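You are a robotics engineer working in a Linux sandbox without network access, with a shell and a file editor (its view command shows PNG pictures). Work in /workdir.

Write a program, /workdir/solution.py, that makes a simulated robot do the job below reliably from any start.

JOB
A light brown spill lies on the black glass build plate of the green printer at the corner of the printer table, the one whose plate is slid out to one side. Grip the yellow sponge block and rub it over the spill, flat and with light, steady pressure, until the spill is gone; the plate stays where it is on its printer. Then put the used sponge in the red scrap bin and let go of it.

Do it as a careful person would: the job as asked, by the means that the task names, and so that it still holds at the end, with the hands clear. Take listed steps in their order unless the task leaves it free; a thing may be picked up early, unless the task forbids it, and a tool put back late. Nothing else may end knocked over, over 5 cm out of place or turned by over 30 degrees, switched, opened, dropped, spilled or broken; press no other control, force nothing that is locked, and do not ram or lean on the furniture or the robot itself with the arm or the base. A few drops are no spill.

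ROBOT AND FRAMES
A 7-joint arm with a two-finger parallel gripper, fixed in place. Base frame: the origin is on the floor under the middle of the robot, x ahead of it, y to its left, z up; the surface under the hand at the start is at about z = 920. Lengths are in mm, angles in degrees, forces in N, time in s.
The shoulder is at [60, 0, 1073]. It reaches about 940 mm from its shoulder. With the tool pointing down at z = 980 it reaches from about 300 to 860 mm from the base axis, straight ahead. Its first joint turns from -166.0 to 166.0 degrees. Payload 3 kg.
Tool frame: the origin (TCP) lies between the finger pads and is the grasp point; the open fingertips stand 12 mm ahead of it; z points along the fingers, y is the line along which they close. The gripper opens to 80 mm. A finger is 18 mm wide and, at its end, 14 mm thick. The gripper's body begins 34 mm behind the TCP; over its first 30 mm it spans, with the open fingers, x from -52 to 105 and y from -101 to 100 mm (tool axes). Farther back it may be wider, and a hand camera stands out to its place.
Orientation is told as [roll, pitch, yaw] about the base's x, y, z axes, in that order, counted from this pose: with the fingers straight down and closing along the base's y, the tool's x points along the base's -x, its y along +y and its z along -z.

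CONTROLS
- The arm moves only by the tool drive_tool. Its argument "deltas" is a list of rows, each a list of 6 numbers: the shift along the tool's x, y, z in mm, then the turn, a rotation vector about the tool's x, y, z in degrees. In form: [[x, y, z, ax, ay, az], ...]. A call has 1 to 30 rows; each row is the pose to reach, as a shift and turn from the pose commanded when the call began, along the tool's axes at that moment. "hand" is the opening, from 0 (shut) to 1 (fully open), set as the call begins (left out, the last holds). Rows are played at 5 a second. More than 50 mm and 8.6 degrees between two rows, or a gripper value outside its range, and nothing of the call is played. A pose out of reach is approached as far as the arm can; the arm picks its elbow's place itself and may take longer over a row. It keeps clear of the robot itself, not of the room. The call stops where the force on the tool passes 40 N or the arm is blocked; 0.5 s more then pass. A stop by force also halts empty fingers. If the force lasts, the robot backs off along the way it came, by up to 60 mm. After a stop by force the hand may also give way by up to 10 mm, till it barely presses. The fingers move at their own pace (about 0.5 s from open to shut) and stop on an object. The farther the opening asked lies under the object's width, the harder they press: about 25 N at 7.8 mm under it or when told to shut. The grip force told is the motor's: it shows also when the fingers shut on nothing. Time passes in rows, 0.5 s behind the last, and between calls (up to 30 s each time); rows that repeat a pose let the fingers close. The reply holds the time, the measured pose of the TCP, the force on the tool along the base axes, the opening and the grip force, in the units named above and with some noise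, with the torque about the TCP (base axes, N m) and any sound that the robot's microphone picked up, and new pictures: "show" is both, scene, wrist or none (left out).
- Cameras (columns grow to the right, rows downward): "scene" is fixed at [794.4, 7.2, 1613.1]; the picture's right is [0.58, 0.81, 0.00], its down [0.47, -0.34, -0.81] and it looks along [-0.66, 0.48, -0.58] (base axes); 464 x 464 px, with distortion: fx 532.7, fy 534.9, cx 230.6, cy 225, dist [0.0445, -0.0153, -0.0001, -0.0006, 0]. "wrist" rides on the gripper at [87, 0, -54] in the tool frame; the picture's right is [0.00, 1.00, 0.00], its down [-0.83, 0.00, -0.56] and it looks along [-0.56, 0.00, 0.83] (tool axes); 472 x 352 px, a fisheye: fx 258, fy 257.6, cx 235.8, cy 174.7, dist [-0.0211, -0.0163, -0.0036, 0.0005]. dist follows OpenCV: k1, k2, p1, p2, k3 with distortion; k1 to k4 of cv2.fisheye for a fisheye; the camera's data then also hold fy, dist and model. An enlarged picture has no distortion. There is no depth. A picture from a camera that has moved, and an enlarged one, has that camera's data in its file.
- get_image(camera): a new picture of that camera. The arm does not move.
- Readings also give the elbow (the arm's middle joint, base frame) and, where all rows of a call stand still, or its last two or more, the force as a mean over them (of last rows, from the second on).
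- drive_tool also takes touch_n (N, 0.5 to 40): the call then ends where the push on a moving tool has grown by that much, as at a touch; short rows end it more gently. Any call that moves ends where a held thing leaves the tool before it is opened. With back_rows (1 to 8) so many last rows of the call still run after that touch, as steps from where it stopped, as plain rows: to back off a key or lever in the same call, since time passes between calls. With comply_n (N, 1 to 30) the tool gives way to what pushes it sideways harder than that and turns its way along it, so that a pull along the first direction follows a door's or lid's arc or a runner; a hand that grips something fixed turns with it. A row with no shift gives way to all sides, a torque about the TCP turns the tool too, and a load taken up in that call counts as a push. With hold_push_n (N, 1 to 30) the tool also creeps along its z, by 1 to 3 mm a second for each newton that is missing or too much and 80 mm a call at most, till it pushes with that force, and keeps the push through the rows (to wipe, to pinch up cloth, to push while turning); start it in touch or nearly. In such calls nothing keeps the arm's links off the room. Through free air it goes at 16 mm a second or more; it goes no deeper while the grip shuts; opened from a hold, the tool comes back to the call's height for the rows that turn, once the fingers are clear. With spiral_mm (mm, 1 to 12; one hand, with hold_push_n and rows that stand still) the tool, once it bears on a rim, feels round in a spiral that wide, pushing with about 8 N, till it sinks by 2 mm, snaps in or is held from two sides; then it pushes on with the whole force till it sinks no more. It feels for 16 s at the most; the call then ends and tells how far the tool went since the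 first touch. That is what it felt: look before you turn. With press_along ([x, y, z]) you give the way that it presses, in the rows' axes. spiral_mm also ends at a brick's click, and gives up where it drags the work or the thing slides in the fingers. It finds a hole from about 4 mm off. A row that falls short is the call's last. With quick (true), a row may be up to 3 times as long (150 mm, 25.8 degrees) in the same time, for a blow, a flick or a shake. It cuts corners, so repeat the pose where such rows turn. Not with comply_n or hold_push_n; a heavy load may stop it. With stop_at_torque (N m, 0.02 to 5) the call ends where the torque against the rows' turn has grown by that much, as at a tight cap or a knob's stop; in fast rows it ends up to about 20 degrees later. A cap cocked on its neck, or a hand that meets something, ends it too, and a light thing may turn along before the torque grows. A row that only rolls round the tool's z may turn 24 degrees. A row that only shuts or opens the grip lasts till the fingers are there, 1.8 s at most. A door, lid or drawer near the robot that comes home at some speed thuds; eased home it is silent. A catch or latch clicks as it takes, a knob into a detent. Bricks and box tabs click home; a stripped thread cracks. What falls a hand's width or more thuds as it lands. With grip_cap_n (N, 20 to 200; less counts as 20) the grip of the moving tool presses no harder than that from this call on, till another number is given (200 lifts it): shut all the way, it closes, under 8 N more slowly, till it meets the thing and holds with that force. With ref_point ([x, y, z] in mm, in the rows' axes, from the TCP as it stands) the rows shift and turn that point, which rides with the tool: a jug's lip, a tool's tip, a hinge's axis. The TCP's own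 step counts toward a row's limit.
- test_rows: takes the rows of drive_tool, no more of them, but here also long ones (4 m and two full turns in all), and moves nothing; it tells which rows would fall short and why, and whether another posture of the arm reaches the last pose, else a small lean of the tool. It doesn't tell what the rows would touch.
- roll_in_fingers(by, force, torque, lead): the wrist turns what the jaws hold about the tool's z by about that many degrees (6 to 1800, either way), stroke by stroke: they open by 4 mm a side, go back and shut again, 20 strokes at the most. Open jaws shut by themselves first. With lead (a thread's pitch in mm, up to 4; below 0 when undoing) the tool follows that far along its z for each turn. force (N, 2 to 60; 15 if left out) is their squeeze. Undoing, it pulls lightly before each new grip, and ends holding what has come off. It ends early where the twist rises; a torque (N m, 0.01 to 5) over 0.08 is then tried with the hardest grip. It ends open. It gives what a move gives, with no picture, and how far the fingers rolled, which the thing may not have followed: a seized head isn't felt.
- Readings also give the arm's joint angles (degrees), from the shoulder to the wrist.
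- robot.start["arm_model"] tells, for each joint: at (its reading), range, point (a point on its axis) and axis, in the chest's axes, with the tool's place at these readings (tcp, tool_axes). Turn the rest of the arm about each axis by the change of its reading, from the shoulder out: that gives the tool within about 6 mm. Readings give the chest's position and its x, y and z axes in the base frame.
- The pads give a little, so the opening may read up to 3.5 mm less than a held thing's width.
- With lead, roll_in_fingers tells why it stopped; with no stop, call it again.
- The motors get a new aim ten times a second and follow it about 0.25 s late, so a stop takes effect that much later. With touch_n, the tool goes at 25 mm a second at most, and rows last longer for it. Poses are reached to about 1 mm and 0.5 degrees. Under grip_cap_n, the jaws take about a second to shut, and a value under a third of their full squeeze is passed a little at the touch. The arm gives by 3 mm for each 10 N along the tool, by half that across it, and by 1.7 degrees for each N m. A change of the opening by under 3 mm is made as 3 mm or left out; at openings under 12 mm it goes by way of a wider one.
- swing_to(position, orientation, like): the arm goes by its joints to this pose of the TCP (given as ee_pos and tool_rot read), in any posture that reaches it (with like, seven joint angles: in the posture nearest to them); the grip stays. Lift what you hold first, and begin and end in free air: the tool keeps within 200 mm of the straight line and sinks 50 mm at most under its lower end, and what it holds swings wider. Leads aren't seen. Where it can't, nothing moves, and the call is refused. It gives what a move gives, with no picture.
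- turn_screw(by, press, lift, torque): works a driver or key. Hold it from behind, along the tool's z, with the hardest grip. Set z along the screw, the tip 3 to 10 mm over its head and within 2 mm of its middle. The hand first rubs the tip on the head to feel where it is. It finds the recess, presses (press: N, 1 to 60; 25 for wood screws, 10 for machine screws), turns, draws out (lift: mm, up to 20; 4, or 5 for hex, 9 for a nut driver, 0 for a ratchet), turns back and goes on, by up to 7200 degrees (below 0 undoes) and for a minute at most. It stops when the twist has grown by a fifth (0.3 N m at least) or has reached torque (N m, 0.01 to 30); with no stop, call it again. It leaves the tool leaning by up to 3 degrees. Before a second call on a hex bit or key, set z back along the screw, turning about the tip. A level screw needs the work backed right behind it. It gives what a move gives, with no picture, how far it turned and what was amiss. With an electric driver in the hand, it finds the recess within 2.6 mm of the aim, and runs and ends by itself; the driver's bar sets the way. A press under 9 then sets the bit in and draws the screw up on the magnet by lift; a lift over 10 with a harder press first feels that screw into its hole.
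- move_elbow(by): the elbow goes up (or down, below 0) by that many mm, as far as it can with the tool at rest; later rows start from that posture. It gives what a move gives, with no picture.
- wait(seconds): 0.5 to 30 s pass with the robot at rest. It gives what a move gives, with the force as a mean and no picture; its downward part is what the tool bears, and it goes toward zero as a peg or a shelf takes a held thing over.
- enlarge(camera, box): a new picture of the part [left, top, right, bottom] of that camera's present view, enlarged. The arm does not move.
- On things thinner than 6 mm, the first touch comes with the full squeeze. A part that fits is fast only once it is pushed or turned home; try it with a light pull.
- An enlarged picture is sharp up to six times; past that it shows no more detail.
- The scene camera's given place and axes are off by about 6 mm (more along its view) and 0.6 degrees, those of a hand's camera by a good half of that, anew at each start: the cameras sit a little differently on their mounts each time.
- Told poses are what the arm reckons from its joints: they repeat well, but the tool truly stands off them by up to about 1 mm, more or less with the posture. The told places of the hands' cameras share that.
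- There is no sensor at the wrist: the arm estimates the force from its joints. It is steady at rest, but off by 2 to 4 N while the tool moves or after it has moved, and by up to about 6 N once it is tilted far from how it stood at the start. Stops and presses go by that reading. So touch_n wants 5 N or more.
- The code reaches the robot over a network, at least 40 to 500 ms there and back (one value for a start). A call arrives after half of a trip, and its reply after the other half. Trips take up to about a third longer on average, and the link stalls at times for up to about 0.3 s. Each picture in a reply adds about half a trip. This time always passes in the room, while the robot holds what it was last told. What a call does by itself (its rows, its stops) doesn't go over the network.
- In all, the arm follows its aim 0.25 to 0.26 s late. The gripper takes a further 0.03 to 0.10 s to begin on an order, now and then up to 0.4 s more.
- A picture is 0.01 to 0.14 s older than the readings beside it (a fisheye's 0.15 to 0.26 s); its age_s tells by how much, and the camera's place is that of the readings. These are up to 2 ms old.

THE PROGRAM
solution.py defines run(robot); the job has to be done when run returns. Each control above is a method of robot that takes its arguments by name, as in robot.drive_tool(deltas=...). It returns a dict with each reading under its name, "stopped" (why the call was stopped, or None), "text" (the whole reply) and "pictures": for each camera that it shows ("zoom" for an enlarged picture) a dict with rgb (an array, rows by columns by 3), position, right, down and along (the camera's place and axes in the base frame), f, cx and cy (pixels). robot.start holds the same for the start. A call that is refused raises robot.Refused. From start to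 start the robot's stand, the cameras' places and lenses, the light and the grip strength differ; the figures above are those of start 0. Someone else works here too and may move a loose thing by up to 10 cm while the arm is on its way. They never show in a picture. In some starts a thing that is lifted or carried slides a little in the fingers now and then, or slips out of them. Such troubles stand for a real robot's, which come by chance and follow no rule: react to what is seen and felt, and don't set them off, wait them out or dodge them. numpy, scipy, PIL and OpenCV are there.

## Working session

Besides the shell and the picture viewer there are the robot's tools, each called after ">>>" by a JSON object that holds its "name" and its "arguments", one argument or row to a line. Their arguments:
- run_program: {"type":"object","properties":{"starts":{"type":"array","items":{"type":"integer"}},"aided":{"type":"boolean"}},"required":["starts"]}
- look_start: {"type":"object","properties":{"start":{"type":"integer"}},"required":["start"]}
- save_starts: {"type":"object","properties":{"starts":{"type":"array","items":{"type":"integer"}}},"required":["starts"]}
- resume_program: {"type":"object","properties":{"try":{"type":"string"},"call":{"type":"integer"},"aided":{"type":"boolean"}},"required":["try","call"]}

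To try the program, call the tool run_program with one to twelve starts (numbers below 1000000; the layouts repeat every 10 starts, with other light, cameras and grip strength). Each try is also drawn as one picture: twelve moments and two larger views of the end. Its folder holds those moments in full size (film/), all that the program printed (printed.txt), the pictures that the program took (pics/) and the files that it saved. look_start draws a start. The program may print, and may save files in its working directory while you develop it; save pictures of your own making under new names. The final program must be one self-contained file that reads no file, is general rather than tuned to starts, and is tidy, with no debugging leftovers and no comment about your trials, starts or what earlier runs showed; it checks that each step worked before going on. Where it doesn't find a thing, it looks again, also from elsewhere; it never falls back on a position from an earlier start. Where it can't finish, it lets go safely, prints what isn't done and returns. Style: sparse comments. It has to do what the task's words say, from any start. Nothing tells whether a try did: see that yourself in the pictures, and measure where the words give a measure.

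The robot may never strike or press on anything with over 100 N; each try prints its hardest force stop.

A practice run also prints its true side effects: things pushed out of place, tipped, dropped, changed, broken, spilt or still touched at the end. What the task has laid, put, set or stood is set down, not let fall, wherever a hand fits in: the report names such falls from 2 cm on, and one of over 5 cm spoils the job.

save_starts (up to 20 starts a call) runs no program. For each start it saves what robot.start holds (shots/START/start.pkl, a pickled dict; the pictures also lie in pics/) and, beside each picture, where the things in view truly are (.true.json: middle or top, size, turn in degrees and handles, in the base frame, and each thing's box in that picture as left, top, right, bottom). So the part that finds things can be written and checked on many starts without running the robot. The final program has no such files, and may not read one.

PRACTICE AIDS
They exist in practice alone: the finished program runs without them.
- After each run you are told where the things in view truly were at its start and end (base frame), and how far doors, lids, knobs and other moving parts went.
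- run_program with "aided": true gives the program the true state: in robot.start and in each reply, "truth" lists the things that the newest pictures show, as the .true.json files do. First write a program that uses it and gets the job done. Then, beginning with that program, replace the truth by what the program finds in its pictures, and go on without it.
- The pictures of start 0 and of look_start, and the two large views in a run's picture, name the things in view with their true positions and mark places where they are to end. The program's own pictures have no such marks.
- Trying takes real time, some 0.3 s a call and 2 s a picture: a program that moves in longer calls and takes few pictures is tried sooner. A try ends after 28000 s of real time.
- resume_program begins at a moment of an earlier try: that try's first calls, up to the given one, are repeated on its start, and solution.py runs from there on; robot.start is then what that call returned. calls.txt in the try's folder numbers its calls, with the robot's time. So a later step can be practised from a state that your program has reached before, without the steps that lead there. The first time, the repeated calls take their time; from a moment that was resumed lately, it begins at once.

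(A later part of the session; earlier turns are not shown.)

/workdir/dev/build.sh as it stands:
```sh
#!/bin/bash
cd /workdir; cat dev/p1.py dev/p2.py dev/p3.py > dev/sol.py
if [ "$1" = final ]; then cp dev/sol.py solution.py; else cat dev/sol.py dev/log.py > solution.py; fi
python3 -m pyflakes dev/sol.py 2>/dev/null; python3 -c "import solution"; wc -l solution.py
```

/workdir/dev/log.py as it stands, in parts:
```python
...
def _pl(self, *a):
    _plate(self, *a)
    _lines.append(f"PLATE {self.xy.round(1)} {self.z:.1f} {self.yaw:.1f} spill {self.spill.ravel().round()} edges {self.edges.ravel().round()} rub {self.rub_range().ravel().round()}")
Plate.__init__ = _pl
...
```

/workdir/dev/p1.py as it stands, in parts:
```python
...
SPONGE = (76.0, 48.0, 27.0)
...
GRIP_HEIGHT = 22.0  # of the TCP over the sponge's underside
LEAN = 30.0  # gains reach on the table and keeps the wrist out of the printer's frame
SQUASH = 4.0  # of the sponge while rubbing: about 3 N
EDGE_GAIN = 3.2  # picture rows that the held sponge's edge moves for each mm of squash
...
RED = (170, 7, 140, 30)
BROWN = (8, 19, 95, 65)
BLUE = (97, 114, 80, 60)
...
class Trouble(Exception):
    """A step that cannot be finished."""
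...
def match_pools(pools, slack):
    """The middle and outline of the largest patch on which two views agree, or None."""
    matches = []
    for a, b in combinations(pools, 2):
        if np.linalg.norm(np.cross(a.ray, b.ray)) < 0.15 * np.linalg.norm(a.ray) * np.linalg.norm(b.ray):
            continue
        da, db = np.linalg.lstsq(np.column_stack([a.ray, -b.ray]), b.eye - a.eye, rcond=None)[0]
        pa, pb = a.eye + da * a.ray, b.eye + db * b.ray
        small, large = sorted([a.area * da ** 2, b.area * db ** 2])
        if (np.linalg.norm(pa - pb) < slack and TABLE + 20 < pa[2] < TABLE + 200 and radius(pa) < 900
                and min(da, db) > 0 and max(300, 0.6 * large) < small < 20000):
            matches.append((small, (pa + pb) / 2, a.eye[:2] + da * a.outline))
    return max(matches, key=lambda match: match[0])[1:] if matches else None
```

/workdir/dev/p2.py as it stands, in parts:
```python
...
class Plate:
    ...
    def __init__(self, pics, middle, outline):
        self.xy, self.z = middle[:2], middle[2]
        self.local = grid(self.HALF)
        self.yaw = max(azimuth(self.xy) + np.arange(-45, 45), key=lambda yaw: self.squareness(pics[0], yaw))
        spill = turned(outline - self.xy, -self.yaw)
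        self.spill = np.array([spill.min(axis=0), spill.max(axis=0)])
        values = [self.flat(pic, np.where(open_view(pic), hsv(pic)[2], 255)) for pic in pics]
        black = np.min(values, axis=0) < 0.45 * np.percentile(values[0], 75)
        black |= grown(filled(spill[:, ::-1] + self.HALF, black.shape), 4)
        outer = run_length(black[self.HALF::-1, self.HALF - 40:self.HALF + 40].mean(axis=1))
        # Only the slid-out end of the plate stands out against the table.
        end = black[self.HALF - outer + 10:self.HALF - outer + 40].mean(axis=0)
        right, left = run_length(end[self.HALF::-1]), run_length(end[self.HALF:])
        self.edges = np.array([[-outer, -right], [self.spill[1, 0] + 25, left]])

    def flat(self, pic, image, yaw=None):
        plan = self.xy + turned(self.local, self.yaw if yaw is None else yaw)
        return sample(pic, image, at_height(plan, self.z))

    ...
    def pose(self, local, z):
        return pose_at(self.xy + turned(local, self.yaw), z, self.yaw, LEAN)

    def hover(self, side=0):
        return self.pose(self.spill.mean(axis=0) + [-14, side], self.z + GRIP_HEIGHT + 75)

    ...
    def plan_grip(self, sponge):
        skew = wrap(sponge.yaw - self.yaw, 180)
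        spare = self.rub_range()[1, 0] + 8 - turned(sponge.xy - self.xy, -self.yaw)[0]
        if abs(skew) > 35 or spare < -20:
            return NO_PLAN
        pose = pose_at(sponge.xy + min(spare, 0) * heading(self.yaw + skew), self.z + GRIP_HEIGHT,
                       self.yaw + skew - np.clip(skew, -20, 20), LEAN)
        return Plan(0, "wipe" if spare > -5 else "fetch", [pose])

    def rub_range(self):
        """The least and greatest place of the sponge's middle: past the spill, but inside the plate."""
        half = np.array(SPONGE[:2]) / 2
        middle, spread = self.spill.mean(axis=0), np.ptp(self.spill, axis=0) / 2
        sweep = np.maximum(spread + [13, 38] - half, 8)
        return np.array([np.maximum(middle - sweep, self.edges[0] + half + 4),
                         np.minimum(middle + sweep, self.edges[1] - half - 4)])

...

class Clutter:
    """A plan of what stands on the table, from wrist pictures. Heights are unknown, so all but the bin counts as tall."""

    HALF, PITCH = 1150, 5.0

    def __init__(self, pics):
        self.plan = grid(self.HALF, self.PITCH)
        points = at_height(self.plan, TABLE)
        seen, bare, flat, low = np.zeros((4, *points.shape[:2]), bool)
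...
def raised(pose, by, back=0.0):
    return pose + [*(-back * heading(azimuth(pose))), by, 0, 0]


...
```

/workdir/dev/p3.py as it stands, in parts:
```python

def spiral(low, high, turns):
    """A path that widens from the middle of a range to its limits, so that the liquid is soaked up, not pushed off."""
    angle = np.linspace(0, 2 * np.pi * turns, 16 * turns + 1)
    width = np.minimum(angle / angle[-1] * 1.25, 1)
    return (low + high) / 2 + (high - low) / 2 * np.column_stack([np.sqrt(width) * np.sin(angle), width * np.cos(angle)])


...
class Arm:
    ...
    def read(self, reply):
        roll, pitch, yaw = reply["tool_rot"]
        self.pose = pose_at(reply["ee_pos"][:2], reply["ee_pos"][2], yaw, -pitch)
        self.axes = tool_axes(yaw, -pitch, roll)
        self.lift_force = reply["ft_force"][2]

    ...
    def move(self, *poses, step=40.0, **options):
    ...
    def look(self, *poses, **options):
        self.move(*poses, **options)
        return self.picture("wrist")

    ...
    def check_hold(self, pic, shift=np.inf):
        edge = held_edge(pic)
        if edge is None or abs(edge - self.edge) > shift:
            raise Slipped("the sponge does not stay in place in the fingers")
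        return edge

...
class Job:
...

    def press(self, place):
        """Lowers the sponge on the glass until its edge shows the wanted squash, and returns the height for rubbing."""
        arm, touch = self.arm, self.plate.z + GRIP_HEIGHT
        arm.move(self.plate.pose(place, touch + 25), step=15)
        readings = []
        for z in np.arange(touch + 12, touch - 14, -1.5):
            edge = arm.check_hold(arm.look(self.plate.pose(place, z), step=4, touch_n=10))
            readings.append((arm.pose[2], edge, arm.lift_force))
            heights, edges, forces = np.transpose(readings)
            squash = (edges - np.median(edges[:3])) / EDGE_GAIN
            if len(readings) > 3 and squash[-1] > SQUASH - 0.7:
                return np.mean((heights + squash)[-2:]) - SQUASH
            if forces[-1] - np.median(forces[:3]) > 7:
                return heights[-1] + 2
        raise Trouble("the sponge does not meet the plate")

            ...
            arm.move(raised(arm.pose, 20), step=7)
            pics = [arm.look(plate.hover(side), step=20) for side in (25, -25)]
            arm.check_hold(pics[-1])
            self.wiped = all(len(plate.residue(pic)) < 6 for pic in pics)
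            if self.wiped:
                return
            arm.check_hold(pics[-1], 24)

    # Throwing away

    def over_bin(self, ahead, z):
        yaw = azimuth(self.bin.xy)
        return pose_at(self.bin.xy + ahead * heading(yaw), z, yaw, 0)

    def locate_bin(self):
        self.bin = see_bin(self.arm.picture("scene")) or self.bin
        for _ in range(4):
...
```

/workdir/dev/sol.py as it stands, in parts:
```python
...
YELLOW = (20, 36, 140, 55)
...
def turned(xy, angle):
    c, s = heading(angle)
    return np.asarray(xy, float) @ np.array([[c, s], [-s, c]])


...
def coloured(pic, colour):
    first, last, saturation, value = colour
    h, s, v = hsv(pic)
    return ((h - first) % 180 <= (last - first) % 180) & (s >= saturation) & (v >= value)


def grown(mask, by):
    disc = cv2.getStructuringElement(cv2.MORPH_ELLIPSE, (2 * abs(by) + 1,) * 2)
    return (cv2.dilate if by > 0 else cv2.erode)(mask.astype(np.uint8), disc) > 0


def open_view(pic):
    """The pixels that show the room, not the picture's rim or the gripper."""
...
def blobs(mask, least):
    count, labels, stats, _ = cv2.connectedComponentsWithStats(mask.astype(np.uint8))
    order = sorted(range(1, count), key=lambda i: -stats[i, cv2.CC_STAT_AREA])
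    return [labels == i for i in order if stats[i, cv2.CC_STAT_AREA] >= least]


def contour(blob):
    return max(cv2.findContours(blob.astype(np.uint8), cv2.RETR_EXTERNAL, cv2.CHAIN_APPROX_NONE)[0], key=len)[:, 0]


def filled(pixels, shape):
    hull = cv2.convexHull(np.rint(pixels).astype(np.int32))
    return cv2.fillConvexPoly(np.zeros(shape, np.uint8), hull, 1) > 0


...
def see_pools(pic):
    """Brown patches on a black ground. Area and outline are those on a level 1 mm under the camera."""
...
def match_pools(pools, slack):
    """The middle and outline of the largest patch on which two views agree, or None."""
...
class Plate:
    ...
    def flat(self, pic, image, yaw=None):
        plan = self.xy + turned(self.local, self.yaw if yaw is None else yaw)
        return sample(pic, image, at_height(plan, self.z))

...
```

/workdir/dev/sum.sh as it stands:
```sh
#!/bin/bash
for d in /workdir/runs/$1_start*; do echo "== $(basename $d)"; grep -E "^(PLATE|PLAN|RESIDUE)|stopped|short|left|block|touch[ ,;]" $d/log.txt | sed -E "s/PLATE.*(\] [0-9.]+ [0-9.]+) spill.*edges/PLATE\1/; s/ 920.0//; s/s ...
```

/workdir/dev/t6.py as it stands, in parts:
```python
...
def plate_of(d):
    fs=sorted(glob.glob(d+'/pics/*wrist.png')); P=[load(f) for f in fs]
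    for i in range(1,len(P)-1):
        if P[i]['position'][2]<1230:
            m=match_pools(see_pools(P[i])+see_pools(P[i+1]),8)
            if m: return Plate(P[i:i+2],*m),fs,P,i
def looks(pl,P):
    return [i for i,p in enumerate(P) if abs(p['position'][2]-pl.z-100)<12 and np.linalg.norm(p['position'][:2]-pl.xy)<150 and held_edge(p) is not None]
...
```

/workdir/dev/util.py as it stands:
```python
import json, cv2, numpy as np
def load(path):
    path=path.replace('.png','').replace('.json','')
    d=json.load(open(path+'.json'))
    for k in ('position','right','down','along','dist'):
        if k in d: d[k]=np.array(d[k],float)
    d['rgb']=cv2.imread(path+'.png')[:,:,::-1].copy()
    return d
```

View /tmp/m1.png

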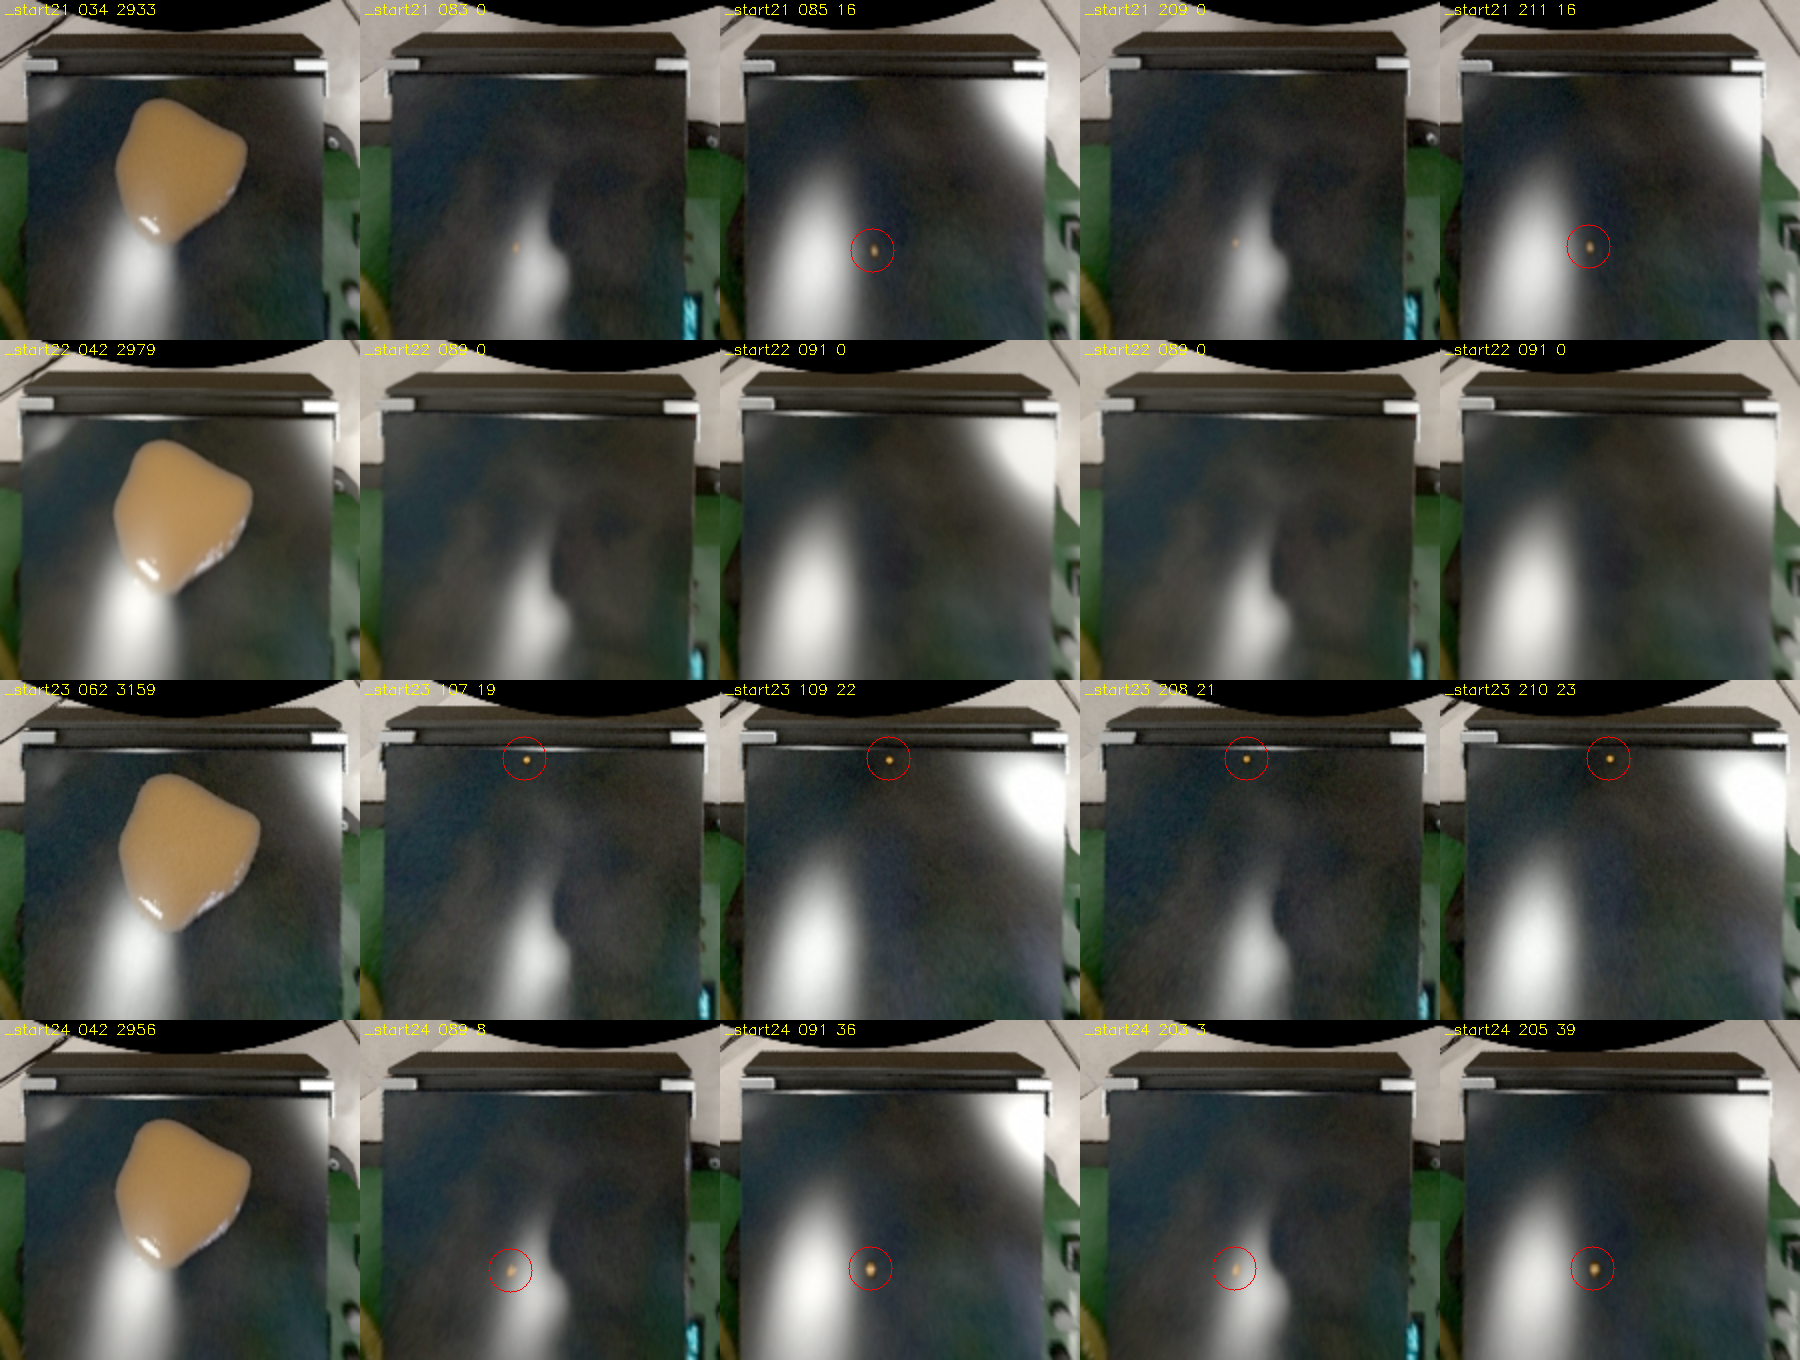

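```bash
cd /workdir && cat > dev/t7.py <<'EOF'
import sys
sys.path.insert(0,'dev')
import sol
from t6 import *
np.set_printoptions(precision=0,suppress=True,linewidth=200)
for d in ['runs/011_start0']+[f'runs/012_start2{i}' for i in (1,2,3,4)]:
    pl,fs,P,i0=plate_of(d); idx=looks(pl,P)
    ext=[]
    for smin in (95,75,60):
        sol.BROWN=(8,19,smin,65)
        a,b=see_pools(P[i0]),see_pools(P[i0+1])
        for x,y in ((a,b),(b,a)):
            m=match_pools(x+y,8); q=turned(m[1]-pl.xy,-pl.yaw); ext.append((*q.min(0)[:1],*q.max(0)[:1],m[0][2]))
    sol.BROWN=(8,19,95,65)
    print(d,np.array(ext).ravel())
    for i in idx[1:3]:
        p=P[i]; red,_,blue=cv2.split(cv2.GaussianBlur(p["rgb"],(3,3),0).astype(np.float32))
        view = open_view(p) & ~grown(filled(contour(blobs(coloured(p, YELLOW), 1)[0]), red.shape), 6)
        low=pl.edges[0]+[19,6]
        inside=((pl.local>low)&(pl.local<[65,pl.edges[1,1]-6])).all(-1)&(pl.flat(p,view)>.99)
        w=pl.flat(p,red-blue); th=cv2.morphologyEx(w,cv2.MORPH_TOPHAT,np.ones((11,11),np.uint8))*inside
        ab=(pl.flat(p,cv2.GaussianBlur(red-1.7*blue,(3,3),0))+50)*inside-50
        out=[]
        for t in (th,ab):
            t=t.copy()
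            for k in range(2):
                j=np.unravel_index(t.argmax(),t.shape); out.append(f'{t[j]:.0f}@{pl.local[j]}'); t[max(0,j[0]-7):j[0]+8,max(0,j[1]-7):j[1]+8]=-50
        print('    ',low,out)
EOF
python3 dev/t7.py
```

```text
runs/011_start0 [-35.  40. 986. -36.  38. 986. -36.  40. 988. -37.  39. 988. -37.  40. 988. -38.  39. 988.]
     [-60. -73.] ['7@[-45.   2.]', '6@[-56. -63.]', '2@[-52.  61.]', '2@[-27.  50.]']
     [-60. -73.] ['7@[-58.  72.]', '5@[-47.  23.]', '2@[-59.   5.]', '2@[-59.  33.]']
runs/012_start21 [-31.  29. 994. -35.  36. 994. -31.  33. 993. -34.  39. 993. -30.  41. 992. -33.  42. 992.]
     [-54. -71.] ['49@[ 38. -12.]', '9@[-44.  21.]', '6@[-44.  22.]', '3@[-42.  49.]']
     [-54. -71.] ['67@[ 40. -13.]', '7@[-44. -19.]', '24@[ 40. -13.]', '6@[-44. -15.]']
runs/012_start22 [-33.  34. 990. -35.  37. 990. -34.  39. 990. -34.  40. 990. -34.  41. 990. -34.  41. 990.]
     [-56. -71.] ['9@[-54.  69.]', '5@[-54. -68.]', '5@[-31.  49.]', '3@[-55.  58.]']
     [-56. -71.] ['5@[-54. -67.]', '5@[-49. -45.]', '3@[-35.   0.]', '3@[-51.  12.]']
runs/012_start23 [-36.  40. 987. -36.  39. 987. -36.  40. 987. -36.  40. 987. -37.  40. 988. -37.  40. 988.]
     [-59. -75.] ['150@[-45.  -7.]', '13@[-56. -64.]', '100@[-45.  -7.]', '3@[-27.  54.]']
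     [-59. -75.] ['145@[-45.  -6.]', '5@[-24. -67.]', '108@[-45.  -6.]', '2@[-54. -12.]']
runs/012_start24 [-32.  29. 991. -34.  37. 991. -31.  39. 989. -33.  42. 989. -31.  42. 988. -31.  44. 988.]
     [-55. -71.] ['85@[ 40. -15.]', '7@[38. 73.]', '24@[ 40. -15.]', '2@[-39.  50.]']
     [-55. -71.] ['119@[ 39. -15.]', '9@[-47.  68.]', '60@[ 39. -15.]', '2@[-53.   8.]']
```

```bash
cd /workdir && python3 - <<'EOF'
s=open('dev/p1.py').read()
s=s.replace("BROWN = (8, 19, 95, 65)","BROWN = (8, 19, 78, 65)").replace("SQUASH = 4.0 ","SQUASH = 4.6 ").replace("about 3 N","3 to 4 N")
s=s.replace("matches.append((small, (pa + pb) / 2, a.eye[:2] + da * a.outline))","""outline = np.vstack([a.eye[:2] + da * a.outline, b.eye[:2] + db * b.outline])
            matches.append((small, (pa + pb) / 2, outline))""")
open('dev/p1.py','w').write(s)
s=open('dev/p2.py').read()
s=s.replace('''        self.edges = np.array([[-outer, -right], [self.spill[1, 0] + 25, left]])
''','''        self.edges = np.array([[-outer, -right], [self.spill[1, 0] + 25, left]])
        # Where the sponge's middle may go: inside the sides, and no deeper into the printer than the spill calls for.
        self.limits = np.array([[12 + self.spill[0, 0], 28 - right], [self.spill[1, 0] - 19, left - 28]])
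        self.limits = np.array([np.minimum(self.limits[0], -8), np.maximum(self.limits[1], 8)])
''')
s=s.replace("spare = self.rub_range()[1, 0] + 8 - turned","spare = self.limits[1, 0] - turned")
a=s.index("    def rub_range"); b=s.index("class Clutter")
s=s[:a]+'''    def rub_range(self, dirt):
        """The least and greatest place of the sponge's middle for rubbing over these points."""
        low, high = dirt.min(axis=0), dirt.max(axis=0)
        sweep = np.maximum((high - low - SPONGE[:2]) / 2 + [12, 38], [4, 14])
        return np.clip([(low + high) / 2 - sweep, (low + high) / 2 + sweep], *self.limits)

    def residue(self, pic):
        """The points of the plate with brown film on them, or with beads, which also show in glare."""
        red, _, blue = cv2.split(cv2.GaussianBlur(pic["rgb"], (3, 3), 0).astype(np.float32))
        film = self.flat(pic, cv2.GaussianBlur(red - 1.7 * blue, (3, 3), 0)) > 8
        beads = cv2.morphologyEx(self.flat(pic, red - blue), cv2.MORPH_TOPHAT, np.ones((11, 11), np.uint8)) > 24
        view = open_view(pic) & ~grown(blobs(coloured(pic, YELLOW), 1)[0], 8)
        inside = ((self.local > self.edges[0] + [21, 7]) & (self.local < self.edges[1] - 7)).all(axis=-1)
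        found = (film | beads) & inside & (self.flat(pic, view) > 0.99)
        return self.local[sum(blobs(found, 4), np.zeros(found.shape, bool))]


'''+s[b:]
open('dev/p2.py','w').write(s)
s=open('dev/p3.py').read()
a=s.index("    def press(self"); b=s.index("    # Throwing away")
s=s[:a]+'''    def feel_plate(self, place):
        """Lowers the sponge on the glass until its edge shows it squashed, and returns the height for rubbing."""
        arm, touch, readings = self.arm, self.plate.z + GRIP_HEIGHT, []
        for z in np.arange(touch + 12, touch - 14, -1.8):
            edge = arm.check_hold(arm.look(self.plate.pose(place, z), step=4, touch_n=10))
            readings.append((arm.pose[2], edge, arm.lift_force))
            heights, edges, forces = np.transpose(readings)
            squash = (edges - np.median(edges[:3])) / EDGE_GAIN
            if len(readings) > 3 and squash[-1] > SQUASH - 1.2:
                return np.mean((heights + squash)[-2:][squash[-2:] > 1]) - SQUASH
            if forces[-1] - np.median(forces[:3]) > 7:
                return heights[-1] + 2
        raise Trouble("the sponge does not meet the plate")

    def wipe(self):
        arm, plate = self.arm, self.plate
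        edge = arm.check_hold(arm.look(plate.hover(), step=30), 16)
        dirt, felt_with, z = plate.spill, np.inf, None
        for _ in range(8):
            low, high = plate.rub_range(dirt)
            middle = (low + high) / 2
            arm.move(plate.pose(middle, plate.z + GRIP_HEIGHT + 20), step=15)
            if abs(edge - felt_with) > 7:
                felt_with, z = edge, self.feel_plate(middle)
            arm.move(*[plate.pose(middle, z)] * 8, step=4, touch_n=10)
            arm.move(*[plate.pose(place, z) for place in [*spiral(low, high), middle]], step=8, touch_n=15)
            arm.move(raised(arm.pose, 20), step=7)
            pics = [arm.look(plate.hover(side), step=20) for side in (25, -25)]
            arm.check_hold(pics[-1])
            residue = np.vstack([plate.residue(pic) for pic in pics])
            if len(residue) == 0:
                self.wiped = True
                return
            edge = arm.check_hold(pics[-1], 24)
            dirt = residue[(np.abs(residue - residue[0]) < [45, 100]).all(axis=1)]

'''+s[b:]
s=s.replace('''def spiral(low, high, turns):''','''def spiral(low, high):''').replace('''    angle = np.linspace(0, 2 * np.pi * turns''','''    turns = 3 + int((high - low).max() / 14)
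    angle = np.linspace(0, 2 * np.pi * turns''')
open('dev/p3.py','w').write(s)
s=open('dev/log.py').read()
s=s.replace("rub {self.rub_range().ravel().round()}","rub {self.rub_range(self.spill).ravel().round()} lim {self.limits.ravel().round()}")
open('dev/log.py','w').write(s)
EOF
dev/build.sh; cat > dev/t8.py <<'EOF'
import sys, pickle
sys.path.insert(0,'dev')
from t6 import *
np.set_printoptions(precision=0,suppress=True,linewidth=200)
for d in sys.argv[1:]:
    pl,fs,P,i0=plate_of(d); idx=looks(pl,P)
    print(d[-12:],pl.spill.ravel(),pl.edges.ravel(),pl.limits.ravel(),pl.rub_range(pl.spill).ravel(),[len(pl.residue(P[i])) for i in idx])
print([sum(len(see_pools(p)) for p in pickle.load(open(f'shots/{n}/start.pkl','rb'))['pictures'].values()) for n in range(20)])
for n in range(20):
    m=match_pools([q for p in pickle.load(open(f'shots/{n}/start.pkl','rb'))['pictures'].values() for q in see_pools(p)],30)
    if m: print(n,m[0],end='; ')
EOF
python3 dev/t8.py runs/011_start0 runs/012_start2*
```

```text
827 solution.py
s/011_start0 [-36. -32.  40.  37.] [-79. -79.  65.  83.] [-24. -51.  21.  55.] [-10. -46.  14.  51.] [3077, 0, 0, 0, 0, 0, 0, 0, 0]
/012_start21 [-35. -31.  37.  36.] [-74. -77.  62.  80.] [-23. -49.  18.  52.] [ -9. -45.  11.  50.] [2927, 12, 20, 13, 21, 14, 17, 11, 17]
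/012_start22 [-36. -33.  38.  37.] [-76. -77.  63.  80.] [-24. -49.  19.  52.] [-10. -47.  12.  51.] [3026, 0, 0]
/012_start23 [-37. -32.  41.  37.] [-79. -80.  66.  81.] [-25. -52.  22.  53.] [-11. -46.  15.  51.] [3116, 19, 21, 19, 21, 17, 21, 18, 23]
/012_start24 [-35. -32.  38.  36.] [-76. -77.  63.  81.] [-23. -49.  19.  53.] [ -9. -46.  12.  50.] [3053, 30, 40, 32, 36, 32, 35, 29, 39]
[3, 1, 2, 2, 2, 2, 3, 0, 1, 1, 1, 2, 1, 0, 2, 1, 2, 1, 2, 3]
2 [601. 361. 999.]; 3 [560. 417. 982.]; 6 [553. 412. 993.]; 16 [558. 407. 986.]; 
```

>>> {"name": "run_program", "arguments": {
  "starts": [21,23,24,25,26,27]
}}

```text
start 21: the program ran to its end; ended at 136 s after 73 calls; force stops 0; side effects: none; picture: runs/013_start21/film.png
truly, at the start (base frame, mm): sponge middle [160.0, 840.0, 934.0]; scrap bin top [200.0, 410.0, 924.0], turned 0.0 degrees; filament spool middle [825.0, 329.0, 1280.0], turned 145.0 degrees; glass build plate middle [686.0, 402.0, 988.0], turned -125.0 degrees; printer one bed middle [686.0, 402.0, 981.0], slid to 75.0 (shut 0.0, open 75.0); printer one feed wheel middle [706.0, 480.0, 1108.0], turned to -0.0 degrees (shut 0.0, open 360.0); printer one arm middle [816.0, 356.0, 1105.0], slid to -0.0 (shut 0.0, open 62.0); printer one idler lever middle [724.0, 482.0, 1130.0], turned to -0.0 degrees (shut 0.0, open 50.0); memory stick middle [597.0, 497.0, 977.0], turned -125.0 degrees; printer one lift carriage middle [844.0, 357.0, 1106.0], slid to 40.0 (shut 0.0, open 40.0)
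truly, at the end (base frame, mm): sponge middle [204.0, 412.0, 953.0]; scrap bin top [200.0, 410.0, 924.0], turned 0.0 degrees; scrap bin middle [200.0, 410.0, 955.0], turned 0.0 degrees; filament tangle middle [202.0, 407.0, 931.0], turned 47.0 degrees; curved visor middle [-33.0, 578.0, 1010.0], turned -4.0 degrees; microfibre cloth middle [192.0, 653.0, 921.0], its own corners [[99.0, 543.0, 921.0], [296.0, 558.0, 921.0], [282.0, 756.0, 921.0], [85.0, 741.0, 921.0]], 100% lying open; headband middle [-30.0, 619.0, 926.0], turned -4.0 degrees; memory stick middle [597.0, 497.0, 977.0], turned -125.0 degrees; bed glue dauber middle [30.0, 800.0, 972.0], turned 0.0 degrees
truly, parts that move: printer one bed slides from 0 (shut) to 75 (open) mm: 75 at the start, 75 to 75 on the way, 75 at the end; printer one feed wheel turns from 0 (shut) to 360 (open) degrees: -0 at the start, -0 to -0 on the way, -0 at the end; printer one arm slides from 0 (shut) to 62 (open) mm: -0 at the start, -0 to -0 on the way, -0 at the end; printer one idler lever turns from 0 (shut) to 50 (open) degrees: -0 at the start, -0 to -0 on the way, -0 at the end; printer one lift carriage slides from 0 (shut) to 40 (open) mm: 40 at the start, 40 to 40 on the way, 40 at the end; printer one print button slides from 0 (shut) to 3 (open) mm: -0 at the start, -0 to -0 on the way, -0 at the end; printer one home button slides from 0 (shut) to 3 (open) mm: -0 at the start, -0 to -0 on the way, -0 at the end; printer one heat button slides from 0 (shut) to 3 (open) mm: -0 at the start, -0 to -0 on the way, -0 at the end
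The spill is wiped up.
The sponge is in the scrap bin.

start 23: the program ran to its end; ended at 443 s after 171 calls; force stops 0; side effects: none; picture: runs/013_start23/film.png
truly, at the start (base frame, mm): sponge middle [60.0, 890.0, 934.0]; scrap bin top [100.0, 460.0, 924.0], turned 0.0 degrees; glass build plate middle [586.0, 452.0, 988.0], turned -125.0 degrees; scrap bin middle [100.0, 460.0, 955.0], turned 0.0 degrees; printer one bed middle [586.0, 452.0, 981.0], slid to 75.0 (shut 0.0, open 75.0); filament tangle middle [101.0, 455.0, 931.0], turned 47.0 degrees; printer one feed wheel middle [606.0, 530.0, 1108.0], turned to -0.0 degrees (shut 0.0, open 360.0); memory stick middle [497.0, 547.0, 977.0], turned -125.0 degrees; printer one idler lever middle [624.0, 532.0, 1130.0], turned to -0.0 degrees (shut 0.0, open 50.0); filament spool middle [725.0, 379.0, 1280.0], turned 145.0 degrees; printer one arm middle [716.0, 406.0, 1105.0], slid to -0.0 (shut 0.0, open 62.0); printer one print button middle [528.0, 575.0, 960.0], slid to -0.0 (shut 0.0, open 3.0)
truly, at the end (base frame, mm): sponge middle [101.0, 475.0, 953.0]; scrap bin top [100.0, 460.0, 924.0], turned 0.0 degrees; scrap bin middle [100.0, 460.0, 955.0], turned 0.0 degrees; filament tangle middle [102.0, 456.0, 931.0], turned 46.0 degrees; curved visor middle [-133.0, 628.0, 1010.0], turned -4.0 degrees; microfibre cloth middle [92.0, 703.0, 921.0], its own corners [[-1.0, 593.0, 921.0], [196.0, 608.0, 921.0], [182.0, 806.0, 921.0], [-15.0, 791.0, 921.0]], 100% lying open; headband middle [-130.0, 669.0, 926.0], turned -4.0 degrees; memory stick middle [497.0, 547.0, 977.0], turned -125.0 degrees; bed glue dauber middle [-70.0, 850.0, 972.0], turned 0.0 degrees
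truly, parts that move: printer one bed slides from 0 (shut) to 75 (open) mm: 75 at the start, 74.8 to 75 on the way, 74.8 at the end; printer one feed wheel turns from 0 (shut) to 360 (open) degrees: -0 at the start, -0 to -0 on the way, -0 at the end; printer one idler lever turns from 0 (shut) to 50 (open) degrees: -0 at the start, -0 to -0 on the way, -0 at the end; printer one arm slides from 0 (shut) to 62 (open) mm: -0 at the start, -0 to -0 on the way, -0 at the end; printer one print button slides from 0 (shut) to 3 (open) mm: -0 at the start, -0 to -0 on the way, -0 at the end; printer one lift carriage slides from 0 (shut) to 40 (open) mm: 40 at the start, 40 to 40 on the way, 40 at the end; printer one home button slides from 0 (shut) to 3 (open) mm: -0 at the start, -0 to -0 on the way, -0 at the end; printer one heat button slides from 0 (shut) to 3 (open) mm: -0 at the start, -0 to -0 on the way, -0 at the end
Not done: the spill is not wiped up.
The sponge is in the scrap bin.

start 24: the program ran to its end; ended at 151 s after 77 calls; force stops 0; side effects: none; picture: runs/013_start24/film.png
truly, at the start (base frame, mm): sponge middle [160.0, 840.0, 934.0]; scrap bin top [200.0, 410.0, 924.0], turned 0.0 degrees; scrap bin middle [200.0, 410.0, 955.0], turned 0.0 degrees; filament tangle middle [201.0, 405.0, 931.0], turned 47.0 degrees; curved visor middle [-33.0, 578.0, 1010.0], turned -4.0 degrees; microfibre cloth middle [192.0, 653.0, 921.0], its own corners [[99.0, 543.0, 921.0], [296.0, 558.0, 921.0], [282.0, 756.0, 921.0], [85.0, 741.0, 921.0]], 100% lying open; headband middle [-30.0, 619.0, 926.0], turned -4.0 degrees
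truly, at the end (base frame, mm): sponge middle [199.0, 424.0, 953.0]; scrap bin top [200.0, 410.0, 924.0], turned 0.0 degrees; scrap bin middle [200.0, 410.0, 955.0], turned 0.0 degrees; filament tangle middle [202.0, 405.0, 931.0], turned 47.0 degrees; curved visor middle [-33.0, 578.0, 1010.0], turned -4.0 degrees; microfibre cloth middle [192.0, 653.0, 921.0], its own corners [[99.0, 543.0, 921.0], [296.0, 558.0, 921.0], [282.0, 756.0, 921.0], [85.0, 741.0, 921.0]], 100% lying open; headband middle [-30.0, 619.0, 926.0], turned -4.0 degrees; memory stick middle [597.0, 497.0, 977.0], turned -125.0 degrees; bed glue dauber middle [30.0, 800.0, 972.0], turned 0.0 degrees
truly, parts that move: printer one feed wheel turns from 0 (shut) to 360 (open) degrees: -0 at the start, -0 to -0 on the way, -0 at the end; printer one idler lever turns from 0 (shut) to 50 (open) degrees: -0 at the start, -0 to -0 on the way, -0 at the end; printer one arm slides from 0 (shut) to 62 (open) mm: -0 at the start, -0 to -0 on the way, -0 at the end; printer one bed slides from 0 (shut) to 75 (open) mm: 75 at the start, 75 to 75 on the way, 75 at the end; printer one lift carriage slides from 0 (shut) to 40 (open) mm: 40 at the start, 40 to 40 on the way, 40 at the end; printer one print button slides from 0 (shut) to 3 (open) mm: -0 at the start, -0 to -0 on the way, -0 at the end; printer one home button slides from 0 (shut) to 3 (open) mm: -0 at the start, -0 to -0 on the way, -0 at the end; printer one heat button slides from 0 (shut) to 3 (open) mm: -0 at the start, -0 to -0 on the way, -0 at the end
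The spill is wiped up.
The sponge is in the scrap bin.

start 25: the program ran to its end; ended at 164 s after 80 calls; force stops 0; side effects: none; picture: runs/013_start25/film.png
truly, at the start (base frame, mm): sponge middle [110.0, 840.0, 934.0]; scrap bin top [150.0, 410.0, 924.0], turned 0.0 degrees; curved visor middle [-83.0, 578.0, 1010.0], turned -4.0 degrees; curved visor middle [-258.0, 598.0, 1010.0], turned 3.0 degrees; headband middle [-80.0, 619.0, 926.0], turned -4.0 degrees; scrap bin middle [150.0, 410.0, 955.0], turned 0.0 degrees; filament tangle middle [151.0, 405.0, 931.0], turned 47.0 degrees
truly, at the end (base frame, mm): sponge middle [150.0, 424.0, 953.0]; scrap bin top [150.0, 410.0, 924.0], turned 0.0 degrees; scrap bin middle [150.0, 410.0, 955.0], turned 0.0 degrees; filament tangle middle [151.0, 405.0, 931.0], turned 46.0 degrees; curved visor middle [-83.0, 578.0, 1010.0], turned -4.0 degrees; microfibre cloth middle [142.0, 653.0, 921.0], its own corners [[49.0, 543.0, 921.0], [246.0, 558.0, 921.0], [232.0, 756.0, 921.0], [35.0, 741.0, 921.0]], 100% lying open; headband middle [-80.0, 619.0, 926.0], turned -4.0 degrees; memory stick middle [547.0, 497.0, 977.0], turned -125.0 degrees; bed glue dauber middle [-20.0, 800.0, 972.0], turned 0.0 degrees
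truly, parts that move: printer one feed wheel turns from 0 (shut) to 360 (open) degrees: -0 at the start, -0 to -0 on the way, -0 at the end; printer one idler lever turns from 0 (shut) to 50 (open) degrees: -0 at the start, -0 to -0 on the way, -0 at the end; printer one arm slides from 0 (shut) to 62 (open) mm: -0 at the start, -0 to -0 on the way, -0 at the end; printer one bed slides from 0 (shut) to 75 (open) mm: 75 at the start, 75 to 75 on the way, 75 at the end; printer one lift carriage slides from 0 (shut) to 40 (open) mm: 40 at the start, 40 to 40 on the way, 40 at the end; printer one print button slides from 0 (shut) to 3 (open) mm: -0 at the start, -0 to -0 on the way, -0 at the end; printer one home button slides from 0 (shut) to 3 (open) mm: -0 at the start, -0 to -0 on the way, -0 at the end; printer one heat button slides from 0 (shut) to 3 (open) mm: -0 at the start, -0 to -0 on the way, -0 at the end
The spill is wiped up.
The sponge is in the scrap bin.

start 26: the program ran to its end; ended at 192 s after 97 calls; force stops 0; side effects: none; picture: runs/013_start26/film.png
truly, at the start (base frame, mm): sponge middle [60.0, 890.0, 934.0]; scrap bin top [100.0, 460.0, 924.0], turned 0.0 degrees; scrap bin middle [100.0, 460.0, 955.0], turned 0.0 degrees; curved visor middle [-133.0, 628.0, 1010.0], turned -4.0 degrees; filament tangle middle [101.0, 455.0, 931.0], turned 47.0 degrees; microfibre cloth middle [92.0, 703.0, 921.0], its own corners [[-1.0, 593.0, 921.0], [196.0, 608.0, 921.0], [182.0, 806.0, 921.0], [-15.0, 791.0, 921.0]], 100% lying open; headband middle [-130.0, 669.0, 926.0], turned -4.0 degrees
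truly, at the end (base frame, mm): sponge middle [103.0, 481.0, 953.0]; scrap bin top [100.0, 460.0, 924.0], turned 0.0 degrees; scrap bin middle [100.0, 460.0, 955.0], turned 0.0 degrees; filament tangle middle [102.0, 455.0, 931.0], turned 46.0 degrees; curved visor middle [-133.0, 628.0, 1010.0], turned -4.0 degrees; microfibre cloth middle [92.0, 703.0, 921.0], its own corners [[-1.0, 593.0, 921.0], [196.0, 608.0, 921.0], [182.0, 806.0, 921.0], [-15.0, 791.0, 921.0]], 100% lying open; headband middle [-130.0, 669.0, 926.0], turned -4.0 degrees; memory stick middle [497.0, 547.0, 977.0], turned -125.0 degrees; bed glue dauber middle [-70.0, 850.0, 972.0], turned 0.0 degrees
truly, parts that move: printer one feed wheel turns from 0 (shut) to 360 (open) degrees: -0 at the start, -0 to -0 on the way, -0 at the end; printer one idler lever turns from 0 (shut) to 50 (open) degrees: -0 at the start, -0 to -0 on the way, -0 at the end; printer one bed slides from 0 (shut) to 75 (open) mm: 75 at the start, 75 to 75 on the way, 75 at the end; printer one arm slides from 0 (shut) to 62 (open) mm: -0 at the start, -0 to -0 on the way, -0 at the end; printer one lift carriage slides from 0 (shut) to 40 (open) mm: 40 at the start, 40 to 40 on the way, 40 at the end; printer one print button slides from 0 (shut) to 3 (open) mm: -0 at the start, -0 to -0 on the way, -0 at the end; printer one home button slides from 0 (shut) to 3 (open) mm: -0 at the start, -0 to -0 on the way, -0 at the end; printer one heat button slides from 0 (shut) to 3 (open) mm: -0 at the start, -0 to -0 on the way, -0 at the end
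The spill is wiped up.
The sponge is in the scrap bin.

start 27: the program ran to its end; ended at 151 s after 87 calls; force stops 0; side effects: none; picture: runs/013_start27/film.png
truly, at the start (base frame, mm): sponge middle [160.0, 840.0, 934.0]; scrap bin top [200.0, 410.0, 924.0], turned 0.0 degrees; curved visor middle [-33.0, 578.0, 1010.0], turned -4.0 degrees; scrap bin middle [200.0, 410.0, 955.0], turned 0.0 degrees; filament tangle middle [201.0, 405.0, 931.0], turned 47.0 degrees; headband middle [-30.0, 619.0, 926.0], turned -4.0 degrees; microfibre cloth middle [192.0, 653.0, 921.0], its own corners [[99.0, 543.0, 921.0], [296.0, 558.0, 921.0], [282.0, 756.0, 921.0], [85.0, 741.0, 921.0]], 100% lying open; curved visor middle [-208.0, 598.0, 1010.0], turned 3.0 degrees; bed glue dauber middle [30.0, 800.0, 972.0], turned 0.0 degrees; glue dish middle [30.0, 800.0, 926.0], turned 0.0 degrees
truly, at the end (base frame, mm): sponge middle [194.0, 435.0, 953.0]; scrap bin top [200.0, 410.0, 924.0], turned 0.0 degrees; scrap bin middle [200.0, 410.0, 955.0], turned 0.0 degrees; filament tangle middle [201.0, 405.0, 931.0], turned 47.0 degrees; curved visor middle [-33.0, 578.0, 1010.0], turned -4.0 degrees; microfibre cloth middle [192.0, 653.0, 921.0], its own corners [[99.0, 543.0, 921.0], [296.0, 558.0, 921.0], [282.0, 756.0, 921.0], [85.0, 741.0, 921.0]], 100% lying open; headband middle [-30.0, 619.0, 926.0], turned -4.0 degrees; bed glue dauber middle [30.0, 800.0, 972.0], turned 0.0 degrees; memory stick middle [597.0, 497.0, 977.0], turned -125.0 degrees
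truly, parts that move: printer one feed wheel turns from 0 (shut) to 360 (open) degrees: -0 at the start, -0 to -0 on the way, -0 at the end; printer one idler lever turns from 0 (shut) to 50 (open) degrees: -0 at the start, -0 to -0 on the way, -0 at the end; printer one arm slides from 0 (shut) to 62 (open) mm: -0 at the start, -0 to -0 on the way, -0 at the end; printer one bed slides from 0 (shut) to 75 (open) mm: 75 at the start, 75 to 75 on the way, 75 at the end; printer one lift carriage slides from 0 (shut) to 40 (open) mm: 40 at the start, 40 to 40 on the way, 40 at the end; printer one print button slides from 0 (shut) to 3 (open) mm: -0 at the start, -0 to -0 on the way, -0 at the end; printer one home button slides from 0 (shut) to 3 (open) mm: -0 at the start, -0 to -0 on the way, -0 at the end; printer one heat button slides from 0 (shut) to 3 (open) mm: -0 at the start, -0 to -0 on the way, -0 at the end
The spill is wiped up.
The sponge is in the scrap bin.
```

```bash
cd /workdir; sed -i 's/stopped|short/stopped.*(force|block)|short/; s/|left|/|/' dev/sum.sh; dev/sum.sh 013
```

```text
== 013_start21
PLATE] 991.4 54.9 [-74 -78 63 80] rub [ -9 -45 12 50] lim [-23 -50 19 52];PLAN turn 51 [160.4 833.3] 9.9 0.97;PLAN wipe 66 [145.7 826.9] 155.5 0.97;RESIDUE 0 ;RESIDUE 0 ;
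rub z 1008.4, F  1.9 3.0 2.8 2.8 3.0 3.0 2.5
== 013_start23
PLATE [558 412.7] 988.1 -0.4 spill [-37 -38 34 31] edges [-94 -49 59 131] rub [-11 -21 8 45] lim [-25 -21 15 103];PLAN turn 22 [ 60.4 888.4] 9.6 0.97;PLAN fetch 38 [ 34.5 883.1] 138.0 0.97;PLAN wipe 71 [343.9 649.3] 72.8 0.97;RESIDUE 57 [-24 -8];RESIDUE 78 [-10 -39];RESIDUE 116 [-25 -1];RESIDUE 101 [ -7 -39];RESIDUE 107 [-19 -15];RESIDUE 112 [ -7 -38];RESIDUE 106 [-18 -16];RESIDUE 101 [ -7 -39];RESIDUE 100 [-15 -27];RESIDUE 99 [ -7 -39];RESIDUE 93 [-18 -20];RESIDUE 92 [ -8 -39];RESIDUE 105 [-20 -12];RESIDUE 104 [ -7 -39];RESIDUE 106 [-15 -21];RESIDUE 114 [ -7 -38];
rub z 1007.6, F  3.4 3.0 2.4 4.3 1.1 3.9 2.6 2.2 3.7 3.0 1.5 2.5 3.8 1.8 2.1 1.9 2.5 2.5 2.4 3.2 1.5 0.8 3.2 1.7 3.7 3.6 2.8 3.1 2.4 2.9
== 013_start24
PLATE] 989.6 55.5 [-75 -77 63 84] rub [ -9 -45 12 49] lim [-23 -49 19 56];PLAN turn 47 [155.2 833.9] 10.3 0.97;PLAN wipe 69 [133.9 827.1] 146.4 0.97;RESIDUE 0 ;RESIDUE 0 ;
rub z 1009.5, F  0.8 1.4 1.2 2.0 1.5 1.4 2.0
== 013_start25
PLATE] 989.2 55.5 [-77 -78 63 80] rub [ -9 -46 12 50] lim [-23 -50 19 52];PLAN turn 55 [109.8 841.9] 9.5 0.96;PLAN wipe 69 [ 83.9 831.4] 149.3 0.96;RESIDUE 0 ;RESIDUE 0 ;
rub z 1010.7, F  5.5 4.1 4.9 4.5 5.1 5.6 3.5
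== 013_start26
PLATE] 987.6 55.6 [-78 -79 64 80] rub [-10 -46 13 50] lim [-24 -51 20 52];PLAN turn 24 [ 61.4 884.4] 9.9 0.97;PLAN fetch 40 [ 43.3 874.5] 143.3 0.96;PLAN wipe 71 [350.6 650.5] 75.2 0.96;RESIDUE 0 ;RESIDUE 0 ;
rub z 1008.3, F  5.2 3.1 4.4 2.7 4.4 4.8 3.6
== 013_start27
PLATE] 993.3 54.9 [-75 -78 64 80] rub [ -9 -46 13 50] lim [-23 -50 20 52];PLAN turn 47 [163.2 836.8] 10.1 0.95;PLAN wipe 69 [141 829.2] 146.8 0.95;RESIDUE 0 ;RESIDUE 0 ;
rub z 1008.2, F  3.9 4.9 3.9 5.0 4.2 4.6 3.1
```

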